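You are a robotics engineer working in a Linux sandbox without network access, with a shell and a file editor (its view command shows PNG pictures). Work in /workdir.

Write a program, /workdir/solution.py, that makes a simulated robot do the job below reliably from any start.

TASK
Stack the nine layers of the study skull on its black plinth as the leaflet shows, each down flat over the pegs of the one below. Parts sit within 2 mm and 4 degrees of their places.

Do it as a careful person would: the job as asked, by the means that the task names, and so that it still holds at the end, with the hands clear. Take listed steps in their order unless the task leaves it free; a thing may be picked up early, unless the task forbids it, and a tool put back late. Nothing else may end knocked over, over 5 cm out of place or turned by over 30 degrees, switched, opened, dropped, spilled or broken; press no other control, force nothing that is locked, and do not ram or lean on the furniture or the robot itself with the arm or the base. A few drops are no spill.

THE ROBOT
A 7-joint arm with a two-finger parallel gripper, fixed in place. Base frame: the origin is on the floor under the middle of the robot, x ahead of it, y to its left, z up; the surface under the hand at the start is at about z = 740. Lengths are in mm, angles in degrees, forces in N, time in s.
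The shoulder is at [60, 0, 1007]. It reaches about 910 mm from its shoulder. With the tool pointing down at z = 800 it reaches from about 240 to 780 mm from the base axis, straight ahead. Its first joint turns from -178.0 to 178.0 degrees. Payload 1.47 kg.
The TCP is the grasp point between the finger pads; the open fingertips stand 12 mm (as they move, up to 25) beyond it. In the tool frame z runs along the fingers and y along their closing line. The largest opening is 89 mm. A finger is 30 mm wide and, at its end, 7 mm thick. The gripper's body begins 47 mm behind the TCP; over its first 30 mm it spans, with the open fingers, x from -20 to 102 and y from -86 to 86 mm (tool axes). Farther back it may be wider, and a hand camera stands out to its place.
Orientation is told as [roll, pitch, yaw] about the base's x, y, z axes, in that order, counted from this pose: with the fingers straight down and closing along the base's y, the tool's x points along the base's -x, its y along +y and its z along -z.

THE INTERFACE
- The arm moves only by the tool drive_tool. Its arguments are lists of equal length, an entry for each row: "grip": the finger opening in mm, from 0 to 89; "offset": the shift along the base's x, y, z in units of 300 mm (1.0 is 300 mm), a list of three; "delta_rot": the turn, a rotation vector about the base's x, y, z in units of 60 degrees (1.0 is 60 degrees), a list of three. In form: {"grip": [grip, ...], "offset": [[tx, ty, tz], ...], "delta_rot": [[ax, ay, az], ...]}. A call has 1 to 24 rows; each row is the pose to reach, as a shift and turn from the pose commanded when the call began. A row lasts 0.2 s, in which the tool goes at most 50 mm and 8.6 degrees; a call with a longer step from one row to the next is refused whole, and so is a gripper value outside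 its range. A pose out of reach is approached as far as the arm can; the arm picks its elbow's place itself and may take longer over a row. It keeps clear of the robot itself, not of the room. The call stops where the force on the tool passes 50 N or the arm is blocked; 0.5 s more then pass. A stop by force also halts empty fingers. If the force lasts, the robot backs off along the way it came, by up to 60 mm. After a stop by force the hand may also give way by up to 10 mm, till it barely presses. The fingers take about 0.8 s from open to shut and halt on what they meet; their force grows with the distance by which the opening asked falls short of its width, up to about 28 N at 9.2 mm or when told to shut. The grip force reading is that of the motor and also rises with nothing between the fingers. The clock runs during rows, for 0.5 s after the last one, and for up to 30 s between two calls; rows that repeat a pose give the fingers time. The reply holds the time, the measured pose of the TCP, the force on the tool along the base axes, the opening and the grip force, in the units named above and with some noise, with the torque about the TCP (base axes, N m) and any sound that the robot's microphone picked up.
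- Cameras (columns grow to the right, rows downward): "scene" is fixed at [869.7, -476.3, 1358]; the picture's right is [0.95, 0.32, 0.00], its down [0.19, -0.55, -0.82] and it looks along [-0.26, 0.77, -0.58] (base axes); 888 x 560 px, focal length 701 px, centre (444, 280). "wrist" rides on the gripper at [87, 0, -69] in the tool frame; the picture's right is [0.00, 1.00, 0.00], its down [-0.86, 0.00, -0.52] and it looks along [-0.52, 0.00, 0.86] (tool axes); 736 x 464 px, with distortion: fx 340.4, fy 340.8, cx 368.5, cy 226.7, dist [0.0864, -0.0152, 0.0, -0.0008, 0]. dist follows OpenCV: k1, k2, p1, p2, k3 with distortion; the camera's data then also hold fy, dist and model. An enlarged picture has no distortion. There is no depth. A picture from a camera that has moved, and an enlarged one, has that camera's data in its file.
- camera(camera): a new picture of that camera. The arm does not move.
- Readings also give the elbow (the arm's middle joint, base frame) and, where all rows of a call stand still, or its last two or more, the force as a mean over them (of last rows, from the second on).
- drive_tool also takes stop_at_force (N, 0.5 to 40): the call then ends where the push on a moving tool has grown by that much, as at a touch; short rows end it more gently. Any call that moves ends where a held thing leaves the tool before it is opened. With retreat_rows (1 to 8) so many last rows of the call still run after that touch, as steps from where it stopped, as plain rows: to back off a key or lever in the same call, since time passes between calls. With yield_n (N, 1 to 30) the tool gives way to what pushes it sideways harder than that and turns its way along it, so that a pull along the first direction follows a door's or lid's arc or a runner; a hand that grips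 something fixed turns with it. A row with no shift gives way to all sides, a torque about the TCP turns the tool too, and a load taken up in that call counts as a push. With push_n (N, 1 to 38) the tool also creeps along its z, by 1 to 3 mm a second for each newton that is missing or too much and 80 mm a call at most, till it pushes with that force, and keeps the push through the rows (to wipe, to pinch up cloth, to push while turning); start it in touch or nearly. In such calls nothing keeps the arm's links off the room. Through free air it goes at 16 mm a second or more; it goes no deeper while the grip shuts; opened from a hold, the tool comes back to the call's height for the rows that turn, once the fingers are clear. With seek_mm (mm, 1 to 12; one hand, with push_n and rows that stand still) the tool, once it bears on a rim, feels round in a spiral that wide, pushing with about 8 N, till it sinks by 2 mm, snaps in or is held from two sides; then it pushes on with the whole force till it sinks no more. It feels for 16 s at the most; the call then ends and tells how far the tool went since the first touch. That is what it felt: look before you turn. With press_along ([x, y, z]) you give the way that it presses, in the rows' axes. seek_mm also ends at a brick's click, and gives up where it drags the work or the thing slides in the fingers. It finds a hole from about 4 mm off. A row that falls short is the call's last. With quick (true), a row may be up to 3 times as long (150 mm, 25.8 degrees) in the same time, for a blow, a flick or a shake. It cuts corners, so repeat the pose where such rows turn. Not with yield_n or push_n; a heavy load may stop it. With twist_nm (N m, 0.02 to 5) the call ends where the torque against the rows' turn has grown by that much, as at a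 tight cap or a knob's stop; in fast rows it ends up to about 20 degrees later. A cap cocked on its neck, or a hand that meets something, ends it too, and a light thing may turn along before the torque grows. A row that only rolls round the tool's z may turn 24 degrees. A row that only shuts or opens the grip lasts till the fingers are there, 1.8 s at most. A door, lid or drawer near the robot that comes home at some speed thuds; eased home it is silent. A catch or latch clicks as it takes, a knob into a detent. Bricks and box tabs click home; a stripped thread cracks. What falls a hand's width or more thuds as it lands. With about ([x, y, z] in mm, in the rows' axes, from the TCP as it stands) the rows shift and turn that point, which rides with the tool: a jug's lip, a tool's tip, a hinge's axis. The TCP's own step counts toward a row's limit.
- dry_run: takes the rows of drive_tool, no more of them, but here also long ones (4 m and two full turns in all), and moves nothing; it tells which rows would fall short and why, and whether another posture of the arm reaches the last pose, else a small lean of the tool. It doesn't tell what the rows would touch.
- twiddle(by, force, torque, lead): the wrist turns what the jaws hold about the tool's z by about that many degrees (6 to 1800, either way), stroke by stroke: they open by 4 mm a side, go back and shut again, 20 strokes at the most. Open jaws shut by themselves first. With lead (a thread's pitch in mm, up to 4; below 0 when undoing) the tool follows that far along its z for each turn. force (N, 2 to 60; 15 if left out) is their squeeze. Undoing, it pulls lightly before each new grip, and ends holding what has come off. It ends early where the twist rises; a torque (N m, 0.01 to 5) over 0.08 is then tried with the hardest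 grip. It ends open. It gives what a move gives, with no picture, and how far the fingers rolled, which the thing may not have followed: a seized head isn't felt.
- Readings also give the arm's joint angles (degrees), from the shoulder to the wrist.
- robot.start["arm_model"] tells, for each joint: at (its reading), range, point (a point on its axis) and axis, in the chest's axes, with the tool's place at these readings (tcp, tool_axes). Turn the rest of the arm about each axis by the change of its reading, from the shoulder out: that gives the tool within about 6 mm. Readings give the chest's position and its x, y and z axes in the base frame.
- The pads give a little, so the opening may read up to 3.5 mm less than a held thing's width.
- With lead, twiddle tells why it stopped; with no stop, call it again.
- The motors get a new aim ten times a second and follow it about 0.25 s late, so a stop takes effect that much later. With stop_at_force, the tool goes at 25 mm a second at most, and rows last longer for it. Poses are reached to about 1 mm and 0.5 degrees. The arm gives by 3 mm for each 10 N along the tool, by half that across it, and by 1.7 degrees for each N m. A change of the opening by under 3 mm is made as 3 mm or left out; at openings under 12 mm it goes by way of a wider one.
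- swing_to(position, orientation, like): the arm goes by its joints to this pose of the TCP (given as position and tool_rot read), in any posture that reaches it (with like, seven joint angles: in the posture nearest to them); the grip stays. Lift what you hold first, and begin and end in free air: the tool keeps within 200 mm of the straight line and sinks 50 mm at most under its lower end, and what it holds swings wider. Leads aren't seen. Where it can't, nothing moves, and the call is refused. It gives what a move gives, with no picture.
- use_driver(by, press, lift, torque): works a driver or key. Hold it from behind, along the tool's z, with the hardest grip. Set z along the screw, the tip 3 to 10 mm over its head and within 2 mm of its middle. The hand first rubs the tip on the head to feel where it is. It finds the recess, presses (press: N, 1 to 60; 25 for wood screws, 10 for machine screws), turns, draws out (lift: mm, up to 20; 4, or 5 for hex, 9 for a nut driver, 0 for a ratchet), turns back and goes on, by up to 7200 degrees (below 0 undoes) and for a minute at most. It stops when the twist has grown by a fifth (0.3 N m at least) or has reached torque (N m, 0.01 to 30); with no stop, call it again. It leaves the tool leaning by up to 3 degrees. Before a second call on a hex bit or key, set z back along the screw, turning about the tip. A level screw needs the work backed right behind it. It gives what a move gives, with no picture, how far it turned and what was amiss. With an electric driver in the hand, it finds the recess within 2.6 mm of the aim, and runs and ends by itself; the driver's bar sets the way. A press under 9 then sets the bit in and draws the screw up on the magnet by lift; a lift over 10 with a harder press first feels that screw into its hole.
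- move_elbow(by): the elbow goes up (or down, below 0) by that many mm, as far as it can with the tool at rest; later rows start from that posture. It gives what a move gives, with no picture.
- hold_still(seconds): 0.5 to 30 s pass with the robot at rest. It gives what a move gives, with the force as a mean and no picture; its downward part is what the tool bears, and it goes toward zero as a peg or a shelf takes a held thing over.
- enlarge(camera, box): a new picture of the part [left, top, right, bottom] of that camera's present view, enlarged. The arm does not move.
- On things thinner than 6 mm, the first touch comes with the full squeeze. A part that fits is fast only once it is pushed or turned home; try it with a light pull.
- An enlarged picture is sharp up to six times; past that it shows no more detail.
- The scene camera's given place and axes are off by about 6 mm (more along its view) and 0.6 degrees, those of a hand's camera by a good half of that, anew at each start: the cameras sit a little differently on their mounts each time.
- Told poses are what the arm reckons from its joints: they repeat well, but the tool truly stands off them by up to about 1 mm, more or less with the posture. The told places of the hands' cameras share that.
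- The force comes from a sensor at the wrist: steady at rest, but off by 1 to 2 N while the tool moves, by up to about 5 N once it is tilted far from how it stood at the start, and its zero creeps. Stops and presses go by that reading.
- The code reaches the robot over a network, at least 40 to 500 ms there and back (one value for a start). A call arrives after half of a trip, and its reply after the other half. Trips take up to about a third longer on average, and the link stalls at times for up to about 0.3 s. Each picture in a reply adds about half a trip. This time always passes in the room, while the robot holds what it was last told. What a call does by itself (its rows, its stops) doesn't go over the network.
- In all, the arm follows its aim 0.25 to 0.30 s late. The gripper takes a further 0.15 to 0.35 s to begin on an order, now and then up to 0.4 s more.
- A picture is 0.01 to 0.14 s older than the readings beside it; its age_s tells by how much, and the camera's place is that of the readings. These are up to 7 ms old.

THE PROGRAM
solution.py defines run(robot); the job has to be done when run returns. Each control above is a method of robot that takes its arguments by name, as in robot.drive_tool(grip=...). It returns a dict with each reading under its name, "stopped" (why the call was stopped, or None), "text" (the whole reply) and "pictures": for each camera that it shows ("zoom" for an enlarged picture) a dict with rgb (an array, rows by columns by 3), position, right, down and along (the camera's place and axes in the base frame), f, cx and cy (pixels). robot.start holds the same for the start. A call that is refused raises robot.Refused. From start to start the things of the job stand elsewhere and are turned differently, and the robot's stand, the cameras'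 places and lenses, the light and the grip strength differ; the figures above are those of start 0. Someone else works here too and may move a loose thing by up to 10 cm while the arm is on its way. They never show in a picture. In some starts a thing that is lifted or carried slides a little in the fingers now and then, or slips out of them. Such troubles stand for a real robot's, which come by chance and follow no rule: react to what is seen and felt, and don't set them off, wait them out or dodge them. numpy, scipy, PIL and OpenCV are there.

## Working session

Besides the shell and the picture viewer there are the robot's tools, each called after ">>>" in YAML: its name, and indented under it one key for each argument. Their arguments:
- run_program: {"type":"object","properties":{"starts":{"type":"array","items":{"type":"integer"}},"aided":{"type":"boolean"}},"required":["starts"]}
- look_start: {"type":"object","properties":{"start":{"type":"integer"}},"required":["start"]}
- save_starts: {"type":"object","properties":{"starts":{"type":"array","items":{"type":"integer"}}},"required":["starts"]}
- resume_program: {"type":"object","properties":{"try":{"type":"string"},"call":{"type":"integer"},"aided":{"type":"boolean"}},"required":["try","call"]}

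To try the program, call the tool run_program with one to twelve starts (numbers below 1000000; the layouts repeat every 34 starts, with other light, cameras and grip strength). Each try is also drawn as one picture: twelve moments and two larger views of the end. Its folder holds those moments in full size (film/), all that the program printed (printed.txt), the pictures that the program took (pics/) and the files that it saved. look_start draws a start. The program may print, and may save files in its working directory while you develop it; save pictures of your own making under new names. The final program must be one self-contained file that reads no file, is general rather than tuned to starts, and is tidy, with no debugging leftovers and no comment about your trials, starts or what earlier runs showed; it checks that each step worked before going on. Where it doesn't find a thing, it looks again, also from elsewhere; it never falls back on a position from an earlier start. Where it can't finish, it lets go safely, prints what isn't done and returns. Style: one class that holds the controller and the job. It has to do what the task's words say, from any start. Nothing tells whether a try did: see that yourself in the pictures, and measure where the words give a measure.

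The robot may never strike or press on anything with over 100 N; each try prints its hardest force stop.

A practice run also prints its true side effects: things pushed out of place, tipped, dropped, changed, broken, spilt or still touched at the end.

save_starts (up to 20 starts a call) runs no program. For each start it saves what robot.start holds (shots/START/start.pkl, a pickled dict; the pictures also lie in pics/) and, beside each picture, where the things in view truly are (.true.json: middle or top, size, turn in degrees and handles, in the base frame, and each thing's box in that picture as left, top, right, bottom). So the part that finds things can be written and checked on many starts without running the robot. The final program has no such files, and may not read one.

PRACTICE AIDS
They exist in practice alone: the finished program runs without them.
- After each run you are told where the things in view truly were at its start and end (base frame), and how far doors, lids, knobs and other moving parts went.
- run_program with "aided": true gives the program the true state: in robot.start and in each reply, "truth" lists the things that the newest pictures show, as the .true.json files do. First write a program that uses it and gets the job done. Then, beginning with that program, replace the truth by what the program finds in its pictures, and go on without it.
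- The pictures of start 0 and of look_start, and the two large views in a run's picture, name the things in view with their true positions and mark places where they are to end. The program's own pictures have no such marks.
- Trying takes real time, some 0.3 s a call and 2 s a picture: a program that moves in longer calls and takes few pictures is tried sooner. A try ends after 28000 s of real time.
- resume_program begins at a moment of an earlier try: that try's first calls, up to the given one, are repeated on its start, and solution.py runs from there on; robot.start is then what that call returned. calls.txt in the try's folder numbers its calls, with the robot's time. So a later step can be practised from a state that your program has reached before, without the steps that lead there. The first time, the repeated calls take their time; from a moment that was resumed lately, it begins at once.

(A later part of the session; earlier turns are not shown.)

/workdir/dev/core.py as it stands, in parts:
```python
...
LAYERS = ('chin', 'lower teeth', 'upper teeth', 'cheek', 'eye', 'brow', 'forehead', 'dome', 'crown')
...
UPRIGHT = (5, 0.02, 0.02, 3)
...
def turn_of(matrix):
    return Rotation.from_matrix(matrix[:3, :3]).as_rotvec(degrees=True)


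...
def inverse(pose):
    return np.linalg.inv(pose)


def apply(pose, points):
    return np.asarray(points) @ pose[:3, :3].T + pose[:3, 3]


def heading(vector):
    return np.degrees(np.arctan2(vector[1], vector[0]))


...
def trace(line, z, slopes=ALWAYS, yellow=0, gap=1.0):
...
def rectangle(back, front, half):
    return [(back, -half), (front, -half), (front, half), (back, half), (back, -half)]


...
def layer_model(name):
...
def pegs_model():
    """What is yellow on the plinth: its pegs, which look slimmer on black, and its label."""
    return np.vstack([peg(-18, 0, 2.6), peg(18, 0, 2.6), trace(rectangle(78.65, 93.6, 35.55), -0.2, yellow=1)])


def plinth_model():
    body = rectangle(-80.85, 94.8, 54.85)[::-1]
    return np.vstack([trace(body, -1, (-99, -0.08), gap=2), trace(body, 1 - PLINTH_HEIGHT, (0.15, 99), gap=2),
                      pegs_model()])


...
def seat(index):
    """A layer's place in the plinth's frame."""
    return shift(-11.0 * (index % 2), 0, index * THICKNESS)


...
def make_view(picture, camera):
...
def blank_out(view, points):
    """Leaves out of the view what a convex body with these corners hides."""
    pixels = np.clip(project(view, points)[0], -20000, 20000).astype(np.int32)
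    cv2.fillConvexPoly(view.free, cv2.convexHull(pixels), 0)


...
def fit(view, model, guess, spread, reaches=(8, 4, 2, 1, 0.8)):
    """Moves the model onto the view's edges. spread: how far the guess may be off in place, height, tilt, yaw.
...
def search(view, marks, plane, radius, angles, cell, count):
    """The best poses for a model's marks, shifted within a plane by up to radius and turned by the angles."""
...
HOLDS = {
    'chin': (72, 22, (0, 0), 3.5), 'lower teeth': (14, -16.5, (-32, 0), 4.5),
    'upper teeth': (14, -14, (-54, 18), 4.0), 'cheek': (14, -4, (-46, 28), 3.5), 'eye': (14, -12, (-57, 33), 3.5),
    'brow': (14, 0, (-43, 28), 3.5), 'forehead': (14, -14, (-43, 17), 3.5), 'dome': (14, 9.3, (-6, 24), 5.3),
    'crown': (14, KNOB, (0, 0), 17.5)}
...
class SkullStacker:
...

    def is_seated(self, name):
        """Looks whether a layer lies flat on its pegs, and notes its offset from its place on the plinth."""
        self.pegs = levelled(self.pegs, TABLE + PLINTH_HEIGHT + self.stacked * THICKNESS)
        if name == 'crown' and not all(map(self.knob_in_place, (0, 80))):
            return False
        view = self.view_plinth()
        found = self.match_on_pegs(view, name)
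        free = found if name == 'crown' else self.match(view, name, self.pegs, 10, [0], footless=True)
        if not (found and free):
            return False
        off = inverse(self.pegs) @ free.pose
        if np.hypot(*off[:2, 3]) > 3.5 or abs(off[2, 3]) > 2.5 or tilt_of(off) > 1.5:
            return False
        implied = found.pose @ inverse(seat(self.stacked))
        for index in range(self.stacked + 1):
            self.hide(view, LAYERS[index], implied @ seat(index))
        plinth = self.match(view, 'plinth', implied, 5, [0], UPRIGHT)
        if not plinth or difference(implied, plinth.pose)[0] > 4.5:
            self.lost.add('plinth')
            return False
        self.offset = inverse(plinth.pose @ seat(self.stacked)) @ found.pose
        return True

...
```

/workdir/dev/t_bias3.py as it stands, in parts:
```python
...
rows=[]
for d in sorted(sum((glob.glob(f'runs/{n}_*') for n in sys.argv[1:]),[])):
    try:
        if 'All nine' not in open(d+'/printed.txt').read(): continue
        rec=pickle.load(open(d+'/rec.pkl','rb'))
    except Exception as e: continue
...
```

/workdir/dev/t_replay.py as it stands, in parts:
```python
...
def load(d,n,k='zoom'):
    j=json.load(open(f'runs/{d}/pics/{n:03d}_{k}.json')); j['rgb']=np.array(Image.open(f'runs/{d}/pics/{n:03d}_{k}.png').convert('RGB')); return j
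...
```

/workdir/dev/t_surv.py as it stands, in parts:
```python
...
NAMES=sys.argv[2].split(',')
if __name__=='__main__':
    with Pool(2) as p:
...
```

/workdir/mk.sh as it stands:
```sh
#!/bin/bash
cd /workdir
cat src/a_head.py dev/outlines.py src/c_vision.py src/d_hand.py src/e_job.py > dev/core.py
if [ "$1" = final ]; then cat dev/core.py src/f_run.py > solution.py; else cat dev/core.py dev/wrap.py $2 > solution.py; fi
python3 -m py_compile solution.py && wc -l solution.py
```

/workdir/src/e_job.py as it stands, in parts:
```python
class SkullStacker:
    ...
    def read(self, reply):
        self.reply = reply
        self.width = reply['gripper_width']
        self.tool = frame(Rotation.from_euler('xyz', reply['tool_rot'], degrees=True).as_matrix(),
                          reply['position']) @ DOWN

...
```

View /workdir/a.png

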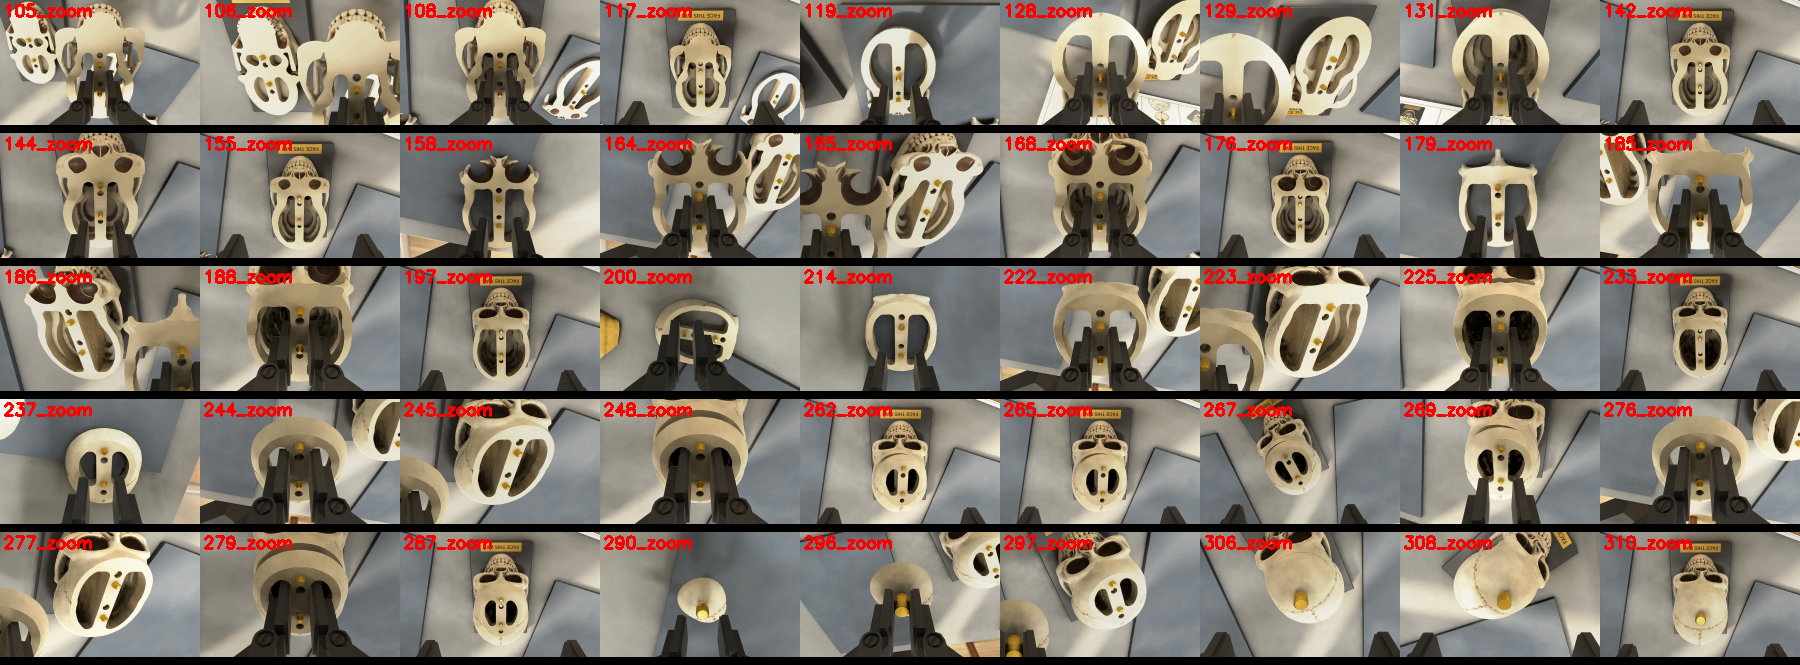

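```bash
cd /workdir && ./mk.sh
```

```text
1298 solution.py
```

>>> run_program:
  starts: [271,264,267]
  aided: true

```text
start 271: the program ran to its end; ended at 500 s after 257 calls; force stops 0; side effects: none; picture: runs/043_start271/film.png
truly, at the start (base frame, mm): skull plinth middle [574.0, 352.0, 751.0], turned 152.0 degrees; chin layer middle [532.0, 93.0, 757.0], turned -45.0 degrees; lower teeth layer middle [434.0, 498.0, 757.0], turned 5.0 degrees; upper teeth layer middle [794.0, 155.0, 757.0], turned 66.0 degrees; cheek layer middle [657.0, 217.0, 757.0], turned -45.0 degrees; eye layer middle [291.0, 283.0, 757.0], turned 151.0 degrees; brow layer middle [665.0, 16.0, 757.0], turned 155.0 degrees; forehead layer middle [338.0, 665.0, 754.0], turned 65.0 degrees; dome layer middle [133.0, 452.0, 755.0], turned 54.0 degrees; crown layer middle [244.0, 493.0, 762.0], turned -176.0 degrees; skull board middle [304.0, 445.0, 744.0], turned -45.0 degrees
truly, at the end (base frame, mm): skull plinth middle [574.0, 352.0, 751.0], turned 152.0 degrees; chin layer middle [575.0, 354.0, 765.0], turned 152.0 degrees; lower teeth layer middle [571.0, 347.0, 776.0], turned 152.0 degrees; upper teeth layer middle [569.0, 343.0, 787.0], turned 152.0 degrees; cheek layer middle [566.0, 339.0, 799.0], turned 152.0 degrees; eye layer middle [565.0, 336.0, 810.0], turned 152.0 degrees; brow layer middle [566.0, 337.0, 821.0], turned 152.0 degrees; forehead layer middle [564.0, 334.0, 832.0], turned 152.0 degrees; dome layer middle [566.0, 338.0, 842.0], turned 153.0 degrees; crown layer middle [569.0, 343.0, 860.0], turned 153.0 degrees; skull leaflet middle [721.0, 537.0, 873.0], turned -46.0 degrees; layer board middle [636.0, 113.0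, 744.0], turned -45.0 degrees; skull board middle [304.0, 445.0, 744.0], turned -45.0 degrees
All nine layers are stacked.
END err [(0.7,0,0),(0.7,0,0),(0.9,0,0),(1.1,0,0),(0.6,0,0),(1.0,0,0),(0.6,0,0),(1.8,0,1),(0.9,0,1)]
real 495 calls 257 clock 500.2 offsets [[0.2,-0.3],[0.1,-0.3],[0.6,0.2],[1.4,-0.0],'N',[-0.3,0.2],[-0.0,-0.8],[0.3,0.7],[0.5,0.3],[-0.9,-0.8],'N',[-1.0,0.3],'N',[0.3,-0.6],[0.1,-0.2]]

start 264: the program ran to its end; ended at 533 s after 262 calls; force stops 0; side effects: none; picture: runs/043_start264/film.png
truly, at the start (base frame, mm): skull plinth middle [533.0, -147.0, 751.0], turned -93.0 degrees; chin layer middle [392.0, -311.0, 757.0], turned -90.0 degrees; lower teeth layer middle [588.0, 55.0, 757.0], turned -98.0 degrees; upper teeth layer middle [640.0, -459.0, 757.0], turned 174.0 degrees; cheek layer middle [615.0, -317.0, 757.0], turned -92.0 degrees; eye layer middle [409.0, 26.0, 757.0], turned -98.0 degrees; brow layer middle [374.0, -450.0, 757.0], turned 163.0 degrees; forehead layer middle [667.0, 224.0, 757.0], turned -153.0 degrees; dome layer middle [348.0, 247.0, 756.0], turned 80.0 degrees; crown layer middle [523.0, 210.0, 762.0], turned -165.0 degrees; skull board middle [512.0, 126.0, 744.0], turned -98.0 degrees
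truly, at the end (base frame, mm): skull plinth middle [525.0, -141.0, 751.0], turned -94.0 degrees; chin layer middle [523.0, -141.0, 765.0], turned -94.0 degrees; lower teeth layer middle [530.0, -141.0, 776.0], turned -94.0 degrees; upper teeth layer middle [535.0, -141.0, 787.0], turned -94.0 degrees; cheek layer middle [539.0, -142.0, 799.0], turned -94.0 degrees; eye layer middle [542.0, -142.0, 810.0], turned -94.0 degrees; brow layer middle [541.0, -141.0, 821.0], turned -94.0 degrees; forehead layer middle [545.0, -142.0, 832.0], turned -94.0 degrees; dome layer middle [542.0, -142.0, 842.0], turned -93.0 degrees; crown layer middle [535.0, -141.0, 860.0], turned -94.0 degrees; skull leaflet middle [840.0, -146.0, 873.0], turned -83.0 degrees; layer board middle [480.0, -370.0, 744.0], turned -90.0 degrees; skull board middle [512.0, 126.0, 744.0], turned -98.0 degrees
All nine layers are stacked.
END err [(0.5,0,0),(1.6,0,0),(1.4,0,0),(1.8,0,0),(1.7,0,0),(2.3,0,0),(1.1,0,0),(0.8,0,1),(1.4,0,0)]
real 500 calls 262 clock 533.1 offsets [[-0.9,0.4],'N',[-0.6,0.3],[-0.0,-0.3],[0.2,-0.3],[-0.0,-0.5],[0.7,-0.2],[-0.3,0.5],[1.0,0.1],'N',[0.3,0.5],[0.4,-0.7],[1.2,0.2],'N',[-0.3,0.1]]

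start 267: the program ran to its end; ended at 585 s after 283 calls; force stops 0; side effects: none; picture: runs/043_start267/film.png
truly, at the start (base frame, mm): skull plinth middle [390.0, -94.0, 751.0], turned 92.0 degrees; chin layer middle [319.0, -256.0, 757.0], turned 96.0 degrees; lower teeth layer middle [594.0, 104.0, 757.0], turned 16.0 degrees; upper teeth layer middle [550.0, -389.0, 757.0], turned 8.0 degrees; cheek layer middle [523.0, -255.0, 757.0], turned -89.0 degrees; eye layer middle [323.0, 69.0, 757.0], turned 121.0 degrees; brow layer middle [349.0, -408.0, 757.0], turned -110.0 degrees; forehead layer middle [527.0, 266.0, 757.0], turned 165.0 degrees; dome layer middle [306.0, 217.0, 756.0], turned -90.0 degrees; crown layer middle [339.0, 309.0, 754.0], turned -65.0 degrees; skull board middle [427.0, 157.0, 744.0], turned -90.0 degrees; yellow t-shirt middle [532.0, 484.0, 775.0], its own corners (two of the hem, then the upper outer ends) [[507.0, 544.0, 741.0], [554.0, 493.0, 741.0], [520.0, 381.0, 742.0], [492.0, 460.0, 741.0]], the middle of its top edge [511.0, 468.0, 817.0], 17% lying open; skull leaflet middle [783.0, -72.0, 873.0], turned -86.0 degrees
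truly, at the end (base frame, mm): skull plinth middle [387.0, -91.0, 751.0], turned 91.0 degrees; chin layer middle [389.0, -91.0, 765.0], turned 91.0 degrees; lower teeth layer middle [381.0, -91.0, 776.0], turned 91.0 degrees; upper teeth layer middle [376.0, -92.0, 787.0], turned 91.0 degrees; cheek layer middle [371.0, -92.0, 799.0], turned 91.0 degrees; eye layer middle [368.0, -92.0, 810.0], turned 91.0 degrees; brow layer middle [369.0, -92.0, 821.0], turned 91.0 degrees; forehead layer middle [366.0, -92.0, 832.0], turned 92.0 degrees; dome layer middle [370.0, -92.0, 842.0], turned 93.0 degrees; crown layer middle [376.0, -91.0, 860.0], turned 94.0 degrees; layer board middle [435.0, -315.0, 744.0], turned -89.0 degrees; skull board middle [427.0, 157.0, 744.0], turned -90.0 degrees
Trouble: the cheek layer has slipped out of the fingers.
Trouble: the brow layer has slipped out of the fingers.
Trouble: the brow layer has slipped out of the fingers.
All nine layers are stacked.
END err [(0.5,0,0),(0.5,0,0),(0.8,0,0),(0.8,0,0),(0.7,0,0),(0.7,0,0),(0.6,0,1),(1.1,0,2),(0.3,0,3)]
real 533 calls 283 clock 584.3 offsets [[0.3,-0.1],[-0.5,-0.3],[0.4,0.3],[0.0,-0.0],[0.1,-1.4],'N',[0.1,-0.4],[-0.2,0.1],[-0.1,-1.0],'N',[-0.1,-0.4],[-0.5,-0.1],[-0.1,0.3]]
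```

```bash
cd /workdir && cat > dev/t_play.py <<'E'
import sys,glob,pickle,re,numpy as np
sys.path.insert(0,'dev')
from core import *
from multiprocessing import Pool
M={n:layer_model(n) for n in LAYERS}; M.update(plinth=plinth_model(),pegs=pegs_model())
def view_of(r):
    v=make_view(dict(rgb=cv2.imdecode(r['pic'],1),f=r['f'],cx=r['centre'][0],cy=r['centre'][1]),r['camera']); v.free=cv2.imdecode(r['free'],0); return v
def hide(view,name,pose,m=1.03):
    body=M[name][::5,:3]; blank_out(view,apply(pose,np.vstack([body*[m,m,z] for z in (0,1)])))
def one(d):
    try: rec=pickle.load(open(d+'/rec.pkl','rb'))
    except Exception: return []
    out=[]
    for k,r in enumerate(rec):
        if r['who']=='is_seated' and r['name']=='plinth' and r['found'] is not None:
            t=[x for x in rec[:k] if x['who']=='match_on_pegs'][-1]; i=LAYERS.index(t['name'])
            v=view_of(r); f=fit(v,M['plinth'],r['found'],(5,5,3,3),(2,1,.8))
            rel=None
            if i in (1,2,3):
                v=view_of(t); hide(v,t['name'],t['found']); g=t['found']@inverse(seat(i))@seat(i-1); m=M[LAYERS[i-1]]
                b=fit(v,m[m[:,2]>1],g,UPRIGHT,(2,1,.8)); rel=(*(inverse(g)@b.pose)[:2,3],heading((inverse(g)@b.pose)[:3,0]),b.support,b.score)
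            o=inverse(r['found']@seat(i))@t['found']
            out.append((d,i,o[0,3],o[1,3],heading(o[:3,0]),*turn_of(inverse(r['found'])@f.pose)[:2],f.pose[2,3]-756,rel,np.cos(np.radians(heading((inverse(r['found'])@r['tool'])[:3,0])))))
    return out
if __name__=='__main__':
    ds=sorted(sum((glob.glob(f'runs/{n}_*') for n in sys.argv[1:]),[]))
    R=sum(Pool(8).map(one,ds),[]); pickle.dump(R,open('/tmp/play.pkl','wb'))
    np.set_printoptions(precision=2,suppress=True,linewidth=200)
    for s in (1,-1):
      for i in range(9):
        a=np.array([r[2:8] for r in R if r[1]==i and r[9]*s>0]); print(s,i,len(a),'mean',a.mean(0),'std',a.std(0))
    c=np.array([r[2:5] for r in R if r[1]==0]); print('chin r',np.sort(np.hypot(*(c[:,:2]-c[:,:2].mean(0)).T)),'yaw',np.sort(c[:,2])[[0,1,2,-3,-2,-1]])
    for i in (1,2,3):
        a=np.array([r[8] for r in R if r[1]==i]); print(i,a.mean(0),a.std(0))
E
nproc; time python3 dev/t_play.py 025 026 027 033 036 043; python3 dev/t_bias3.py 033 036 043
```

```text
2
1 0 16 mean [ 0.06  0.06  0.16 -0.01  0.11 -0.01] std [0.31 0.24 0.18 0.2  0.22 0.11]
1 1 16 mean [-0.1  -0.04  0.18 -0.02  0.07 -0.04] std [0.51 0.36 0.29 0.2  0.23 0.1 ]
1 2 16 mean [-0.03  0.14  0.06 -0.06  0.05  0.04] std [0.59 0.44 0.24 0.3  0.27 0.17]
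1 3 21 mean [ 0.27  0.09 -0.04  0.04 -0.01  0.04] std [0.63 0.48 0.16 0.41 0.25 0.16]
1 4 17 mean [ 0.05 -0.06  0.03 -0.02  0.08  0.25] std [0.45 0.53 0.16 0.38 0.52 0.41]
1 5 17 mean [0.12 0.08 0.05 0.05 0.06 0.22] std [0.44 0.33 0.22 0.42 0.44 0.32]
1 6 19 mean [ 0.14 -0.09 -0.    0.07 -0.01  0.31] std [0.49 0.55 0.2  0.42 0.38 0.25]
1 7 21 mean [-0.24 -0.18  0.02  0.1   0.02  0.34] std [0.53 0.56 0.34 0.44 0.32 0.22]
1 8 16 mean [-0.14 -0.03  0.03  0.17  0.03  0.42] std [0.52 0.49 0.34 0.38 0.27 0.19]
-1 0 24 mean [-0.52  0.15 -0.03  0.03 -0.14 -0.03] std [0.24 0.22 0.19 0.13 0.14 0.18]
-1 1 23 mean [-0.2  -0.02  0.08  0.02 -0.14 -0.02] std [0.34 0.35 0.24 0.15 0.14 0.15]
-1 2 23 mean [-0.22  0.07  0.02  0.   -0.15 -0.06] std [0.44 0.4  0.17 0.15 0.15 0.14]
-1 3 26 mean [ 0.12 -0.07 -0.02  0.   -0.15 -0.09] std [0.56 0.53 0.15 0.15 0.15 0.19]
-1 4 23 mean [ 0.03  0.02  0.02  0.02 -0.19 -0.01] std [0.46 0.35 0.16 0.16 0.15 0.16]
-1 5 24 mean [ 0.02 -0.05  0.03  0.01 -0.18 -0.  ] std [0.5  0.37 0.21 0.14 0.17 0.15]
-1 6 25 mean [ 0.02  0.15  0.09  0.05 -0.24  0.07] std [0.5  0.53 0.21 0.15 0.15 0.19]
-1 7 26 mean [ 0.15 -0.17  0.11  0.05 -0.27  0.09] std [0.59 0.51 0.28 0.16 0.14 0.21]
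-1 8 28 mean [-0.04  0.05  0.12  0.05 -0.28  0.13] std [0.65 0.43 0.32 0.2  0.16 0.23]
chin r [0.04 0.04 0.12 0.12 0.12 0.15 0.19 0.2  0.22 0.23 0.28 0.29 0.29 0.32 0.33 0.37 0.38 0.4  0.41 0.45 0.45 0.46 0.46 0.48 0.48 0.49 0.5  0.52 0.54 0.54 0.55 0.57 0.59 0.6  0.63 0.64 0.67 0.71 0.71
 0.89] yaw [-0.39 -0.34 -0.24  0.45  0.59  0.6 ]
1 [ 0.19 -0.02 -0.02  0.13  0.01] [0.45 0.11 0.08 0.3  0.02]
2 [ 0.17 -0.08 -0.    0.12  0.01] [0.44 0.26 0.09 0.15 0.01]
3 [ 0.03 -0.07 -0.11  0.19  0.02] [0.07 0.11 0.16 0.22 0.02]
033_start226 view 0 r 578 a [ 0.4 -0.6] slope*100 [-0.3  0.9] crown [0.2 0.5] [-2.88, 0.67, 2.67][0.02, 0.05, 0.28]
033_start227 view -179 r 515 a [ 0.5 -0.4] slope*100 [-0.6 -0.1] crown [0.  0.2] [-0.38, -0.97, 0.23][-0.24, 0.23, 0.06]
033_start228 view -179 r 678 a [ 0.7 -0.5] slope*100 [0.4 0.2] crown [-0.2  0.1] [0.11, 4.77, -2.87][0.27, 0.34, -0.15]
033_start229 view 180 r 657 a [ 0.3 -0.4] slope*100 [ 0.2 -0.5] crown [0.2 0.1] [0.27, -4.01, 5.78][0.07, 0.1, 0.02]
033_start230 view -179 r 560 a [ 0.8 -0.4] slope*100 [-0.4 -0.6] crown [0.1 0.2] [-2.49, 1.5, 5.08][-0.1, 0.13, 0.03]
033_start231 view 1 r 534 a [-0.6  0.1] slope*100 [0.5 0.1] crown [0.4 0.3] [-1.76, -0.42, 6.13][0.25, 0.04, 0.49]
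033_start232 view -179 r 578 a [0.6 0.2] slope*100 [-0.  -0.7] crown [0.2 0.1] [1.81, 2.51, -3.53][0.02, -0.07, 0.12]
033_start233 view 1 r 394 a [-0.1 -0.1] slope*100 [-0.2  0.5] crown [ 0.6 -0. ] [-3.38, -1.2, 2.75][0.23, 0.26, 0.45]
033_start234 view 0 r 639 a [-0.7  0.2] slope*100 [ 1.5 -0.3] crown [0.8 0.2] [1.57, 0.87, 0.44][0.26, 0.12, 0.0]
033_start235 view 0 r 564 a [-0.1  0.2] slope*100 [ 0.1 -0.1] crown [ 0.5 -0.1] [3.5, 3.69, 2.4][-0.4, 0.14, 0.11]
033_start237 view 0 r 668 a [-0.9 -0.3] slope*100 [0.6 0.1] crown [0.2 0.2] [-1.36, -0.19, 3.08][-0.27, 0.03, -0.17]
036_start250 view -179 r 433 a [-0.3 -0.3] slope*100 [-0.2  0. ] crown [ 0.2 -0. ] [2.75, -0.5, -1.34][-0.31, 0.45, -0.07]
036_start254 view 180 r 671 a [-0.5 -0.4] slope*100 [ 0.4 -0.2] crown [ 0.  -0.4] [-0.62, -0.52, 3.72][-0.17, 0.05, 0.53]
043_start264 view 180 r 550 a [ 1.  -0.2] slope*100 [ 0.5 -0.4] crown [-0.  -0.2] [-4.8, -1.55, 3.89][0.35, -0.45, 0.45]
043_start267 view 0 r 391 a [-0.   0.2] slope*100 [-0.3 -0.6] crown [0.7 0.4] [2.75, -1.53, -3.21][0.46, 0.03, 0.11]
043_start271 view 0 r 667 a [0.2 0.2] slope*100 [0.1 0.1] crown [0.4 0.1] [2.45, -0.96, -4.95][0.01, -0.27, 0.21]
mean [[0.13, -0.16], [0.34, -0.01], [0.17, -0.15], [-0.01, -0.16], [-0.07, -0.45], [0.17, -0.52], [0.06, -0.07], [0.11, -0.23], [0.51, -0.16]]
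1 8 [[-0.03, -0.03], [-0.01, 0.32], [-0.01, -0.06], [-0.4, 0.14], [-0.25, -0.26], [-0.11, -0.2], [-0.24, 0.12], [-0.21, 0.03], [0.53, 0.26]] slope [0.27 0.07] [0.58 0.42]
-1 8 [[0.28, -0.28], [0.68, -0.35], [0.36, -0.25], [0.38, -0.46], [0.1, -0.64], [0.46, -0.85], [0.37, -0.25], [0.44, -0.49], [0.49, -0.58]] slope [ 0.03 -0.28] [0.39 0.28]
radial frame [0.11 0.26] [0.49 0.36]
real	0m6.533s
user	0m9.717s
sys	0m2.332s
```

```bash
cd /workdir && python3 dev/t_bias3.py 025 026 027 033 036 043 | tail -4; cat > /tmp/p.py <<'E'
import sys; sys.path.insert(0,'dev')
from t_replay import *
S=7; T=[]
for name in ('dome','lower teeth'):
    im=np.full((640,900,3),255,np.uint8); m=layer_model(name); c=np.array([450-S*HOLDS[name][1],320])
    for r in m: cv2.circle(im,tuple((r[:2]*S+c).astype(int)),2,(0,0,0) if r[2]>1 else (0,160,0),-1)
    b=HOLDS[name][1]
    for w,col in ((14,(255,0,0)),(18,(0,0,255))):
        for s in (-1,1): cv2.rectangle(im,tuple((np.array([b-15,s*w/2])*S+c).astype(int)),tuple((np.array([b+15,s*(w/2+7)])*S+c).astype(int)),col,1)
    T.append(im)
P=[cv2.resize(cv2.imread(f'runs/040_start271/pics/{n}_zoom.png'),(900,640)) for n in (248,262)]
cv2.imwrite('a.png',np.vstack([np.hstack(T),np.hstack(P)]))
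E
python3 /tmp/p.py; sed -n 205,222p runs/040_start271/calls.txt | tr '\n' ';'
```

```text
mean [[0.09, -0.08], [0.31, 0.03], [0.19, -0.07], [0.05, 0.04], [-0.09, -0.32], [0.18, -0.36], [0.08, 0.07], [0.1, 0.02], [0.42, -0.03]]
1 15 [[-0.14, -0.0], [-0.06, 0.15], [-0.01, -0.08], [-0.3, 0.19], [-0.32, -0.21], [-0.2, -0.24], [-0.26, 0.13], [-0.24, 0.06], [0.43, 0.15]] slope [0.25 0.06] [0.47 0.39]
-1 23 [[0.25, -0.13], [0.55, -0.05], [0.33, -0.07], [0.27, -0.06], [0.06, -0.39], [0.42, -0.44], [0.3, 0.04], [0.32, -0.01], [0.42, -0.15]] slope [ 0.02 -0.02] [0.42 0.42]
radial frame [0.09 0.07] [0.43 0.43]
205 419.7 s enlarge;206 419.9 s enlarge;207 422.0 s drive_tool;208 422.1 s enlarge;209 423.6 s drive_tool;210 427.0 s drive_tool;211 428.2 s drive_tool;212 430.4 s drive_tool;213 431.9 s drive_tool;214 436.9 s drive_tool;215 438.5 s drive_tool;216 440.6 s drive_tool;217 442.8 s drive_tool;218 444.4 s drive_tool;219 446.3 s drive_tool;220 448.5 s drive_tool;221 448.6 s enlarge;222 450.5 s drive_tool;
```

View /workdir/a.png

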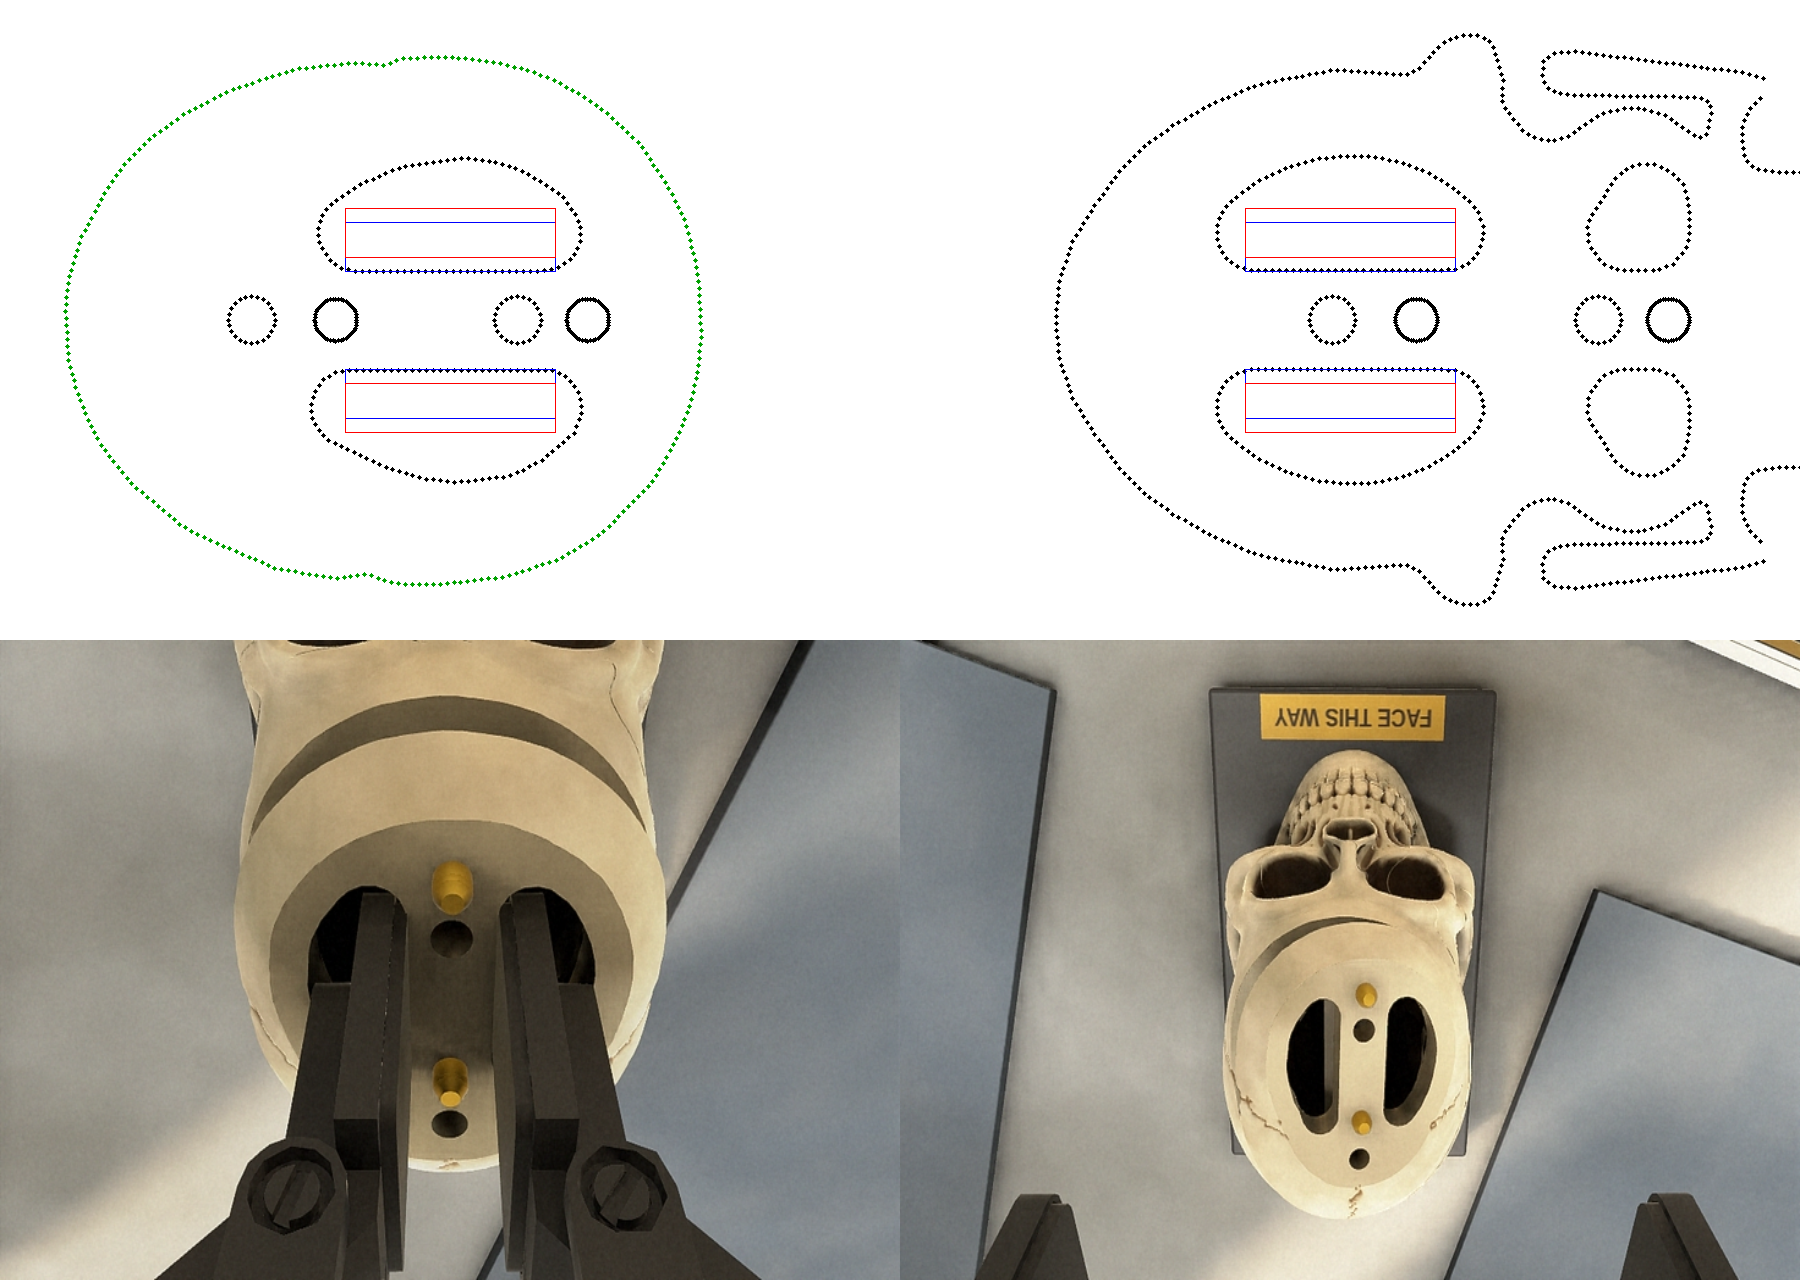

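```bash
cd /workdir && cat > solution.py <<'E'
def run(robot):
    print(' | '.join(l for l in robot.start['text'].split('\n') if not l.startswith(('chest','elbow','joints allow'))))
E
python3 - <<'E'
import glob,re
for name in ('dome','lower teeth'):
  out=[]
  for f in sorted(glob.glob('runs/02[5-7]*/trace.txt')+glob.glob('runs/036*/trace.txt')+glob.glob('runs/043*/trace.txt')):
    L=open(f).read().split('\n')
    for i,l in enumerate(L):
        if f'measure_held {name}' in l:
            j=[k for k in range(i,min(i+8,len(L))) if 'feel_down' in L[k]]
            if j and not any('sight_top' in x for x in L[i:j[0]]):
                c=[x for x in L[j[0]-3:j[0]+8] if x.startswith('   .') ]
                k=[n for n,x in enumerate(c) if ' drive 1 ' in x]
                if not k: continue
                g=lambda x: re.search(r'F (\[.*?\]) w (\S+) ff (\S+)',x).groups()
                a,b=g(c[k[0]-1]),g(c[k[0]]); out.append(f'{a[1]}>{b[1]}/{b[2]}')
  print(name,' '.join(out))
E
```

```text
dome 14.9>14.9/3.9 14.8>14.8/3.8 14.8>16.6/0.1 14.1>15.2/0.0 14.8>16.8/0.1 15.2>16.6/0.1 14.8>15.2/0.5 15.1>15.1/0.0 14.8>16.6/0.1 14.8>15.5/0.2 15.0>16.7/0.0 14.8>17.9/0.1 14.8>18.7/0.0 14.9>18.9/0.1 15.2>19.1/0.0 14.8>18.9/0.1 14.9>18.9/0.1 14.7>18.9/0.0 14.8>18.0/0.1 14.8>18.7/0.1 14.8>18.7/0.2 14.8>18.8/0.0 14.8>18.8/0.0 14.8>18.7/0.0 14.9>18.9/0.1 14.7>18.7/0.0 14.8>18.0/0.0 14.8>18.8/0.0
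lower teeth 15.2>16.8/0.1 14.8>17.2/0.1 15.1>16.6/0.0 15.2>15.6/3.7 15.2>17.2/0.0 15.2>17.0/0.1 15.1>17.7/0.1 14.8>15.2/3.3 15.3>17.2/0.0 15.0>16.0/0.1 14.8>18.2/0.0 14.8>18.7/0.2 15.1>19.2/0.0 15.2>19.1/0.0 15.1>18.4/0.1 15.2>18.9/0.0 15.2>19.2/0.1 15.1>18.4/0.1 14.8>19.1/0.0 15.2>18.3/0.0 14.8>18.4/0.2 14.8>18.0/0.1 14.8>18.5/0.1 14.9>18.1/0.1 14.7>18.5/0.1 14.8>18.9/0.1 15.3>19.2/0.1
```

>>> resume_program:
  try: "040_start271"
  call: 211

```text
start 271: the program ran to its end; ended at 428 s after 0 calls; force stops 0; side effects: ls layer8 is still touched; picture: runs/044_start271/film.png
truly, at the start (base frame, mm): skull plinth middle [574.0, 352.0, 751.0], turned 152.0 degrees; chin layer middle [532.0, 93.0, 757.0], turned -45.0 degrees; lower teeth layer middle [434.0, 498.0, 757.0], turned 5.0 degrees; upper teeth layer middle [794.0, 155.0, 757.0], turned 66.0 degrees; cheek layer middle [657.0, 217.0, 757.0], turned -45.0 degrees; eye layer middle [291.0, 283.0, 757.0], turned 151.0 degrees; brow layer middle [665.0, 16.0, 757.0], turned 155.0 degrees; forehead layer middle [338.0, 665.0, 754.0], turned 65.0 degrees; dome layer middle [133.0, 452.0, 755.0], turned 54.0 degrees; crown layer middle [244.0, 493.0, 762.0], turned -176.0 degrees; skull board middle [304.0, 445.0, 744.0], turned -45.0 degrees
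truly, at the end (base frame, mm): skull plinth middle [574.0, 352.0, 751.0], turned 152.0 degrees; chin layer middle [575.0, 354.0, 765.0], turned 152.0 degrees; lower teeth layer middle [571.0, 347.0, 776.0], turned 152.0 degrees; upper teeth layer middle [569.0, 343.0, 787.0], turned 152.0 degrees; cheek layer middle [566.0, 339.0, 799.0], turned 152.0 degrees; eye layer middle [565.0, 336.0, 810.0], turned 152.0 degrees; brow layer middle [565.0, 337.0, 821.0], turned 152.0 degrees; forehead layer middle [563.0, 335.0, 832.0], turned 152.0 degrees; dome layer middle [564.0, 338.0, 842.0], turned 152.0 degrees; crown layer middle [244.0, 493.0, 762.0], turned -176.0 degrees; skull leaflet middle [721.0, 537.0, 873.0], turned -46.0 degrees; layer board middle [636.0, 113.0, 744.0], turned -45.0 degrees; skull board middle [304.0, 445.0, 744.0], turned -45.0 degrees
clock: 428.2 | position: [569.6, 344.9, 865.3] | tool_rot: [0.4, 0.0, -117.6] | force: [0.7, -0.6, -0.4] | mean force: [0.45, -0.59, -0.38] | wrist_torque: [0.05, 0.08, 0.0] | gripper_width: 18.3 | finger_force: 0.1 | joint angles: [33.5, 33.4, 0.9, 87.7, -0.9, 58.6, -27.7]
```

```bash
cd /workdir && cp final_v3.py solution.py && python3 - <<'E'
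import glob,re
for f in sorted(glob.glob('runs/0[1-4]*/trace.txt')):
    L=open(f).read().split('\n'); hold=None; name=None; last=None
    for i,l in enumerate(L):
        if l.startswith('PICK'): name=l[5:]
        if l.startswith(' HOLD'): hold=l.split()
        if l.startswith('   .'):
            m=re.search(r'\[(.*?)\] \[(.*?)\] F .* w (\S+) ff (\S+)',l)
            if m and 'left the tool' in l and hold and any('TROUBLE' in x for x in L[i:i+12]):
                t=[x for x in L[i:i+60] if 'T moved '+name in x or 'located' in x][:2]
                if int(hold[4])>0 or name in('dome','lower teeth'): print(f[5:-10].replace('start',''),name,'x',hold[2][:5],'pitch',hold[4],'firm',hold[10] if len(hold)>10 else '','z',m[1].split(',')[2],[x.split('->')[-1][:40] for x in t][:1])
E
```

```text
017_22 upper teeth x -4.41 pitch 16 firm True z  793.6 [' located [592.09, -537.75, 747.37][-0.29']
017_22 upper teeth x -4.41 pitch 16 firm True z  803.6 [' located [592.09, -537.75, 747.37][-0.29']
018_0 forehead x -14 pitch 8 firm True z  852.2 [' located [491.25, 531.03, 746.93][0.38, ']
018_0 forehead x -14 pitch 8 firm True z  892.2 [' located [578.95, 446.81, 747.24][0.41, ']
018_0 forehead x -14 pitch 8 firm True z  879.0 [' located [581.74, 447.3, 747.24][0.67, 0']
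018_9 lower teeth x -16.5 pitch 0 firm True z  810.4 [' located [614.81, -84.25, 748.22][0.35, ']
019_1 dome x 9.3 pitch 0 firm True z  924.8 [' located [496.15, 349.55, 745.21][8.37, ']
019_1 dome x 29 pitch 24 firm False z  899.5 [' located [526.66, 374.67, 745.76][8.77, ']
019_15 dome x 29 pitch 24 firm False z  801.1 [' [450.0, 523.0, 756.0] 145.0 0']
023_8 lower teeth x -16.5 pitch 0 firm True z  813.6 [' located [520.02, 48.39, 747.48][-0.3, 0']
023_8 dome x 9.3 pitch 0 firm True z  907.7 [' located [464.88, 80.19, 747.32][0.09, -']
024_13 lower teeth x -16.5 pitch 0 firm True z  792.5 [' located [473.08, 482.99, 747.75][-0.03,']
024_13 dome x 9.3 pitch 0 firm True z  792.7 [' located [189.48, 438.47, 747.47][-0.29,']
024_13 dome x 9.3 pitch 0 firm True z  793.6 [' located [201.54, 445.79, 747.48][0.15, ']
025_20 dome x 9.3 pitch 0 firm True z  926.1 [' located [471.31, 361.43, 745.79][-4.03,']
027_109 lower teeth x -16.5 pitch 0 firm True z  792.6 [' located [593.67, -40.83, 748.21][0.22, ']
027_110 dome x 9.3 pitch 0 firm True z  927.6 [' located [488.51, 12.14, 743.28][1.39, 1']
029_216 upper teeth x -14 pitch 16 firm True z  822.3 []
033_228 cheek x -4 pitch 8 firm True z  836.5 [' located [767.63, 181.13, 748.0][-0.28, ']
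033_230 upper teeth x -14 pitch 16 firm True z  817.2 [' located [624.56, -417.87, 754.08][2.96,']
033_232 dome x 7.581 pitch 16 firm True z  831.1 [' located [174.65, 408.85, 747.57][0.38, ']
033_235 upper teeth x 8 pitch 24 firm False z  801.2 [' located [604.91, -595.57, 748.26][0.1, ']
033_235 dome x 12.41 pitch 16 firm True z  902.8 [' located [471.44, -212.54, 748.33][-14.1']
033_236 dome x 12.41 pitch 16 firm True z  930.7 [' [341.0, -238.0, 748.0] -177.0 171']
033_237 lower teeth x -13.5 pitch 16 firm True z  847.5 [' located [437.57, 411.07, 747.72][8.4, 5']
```

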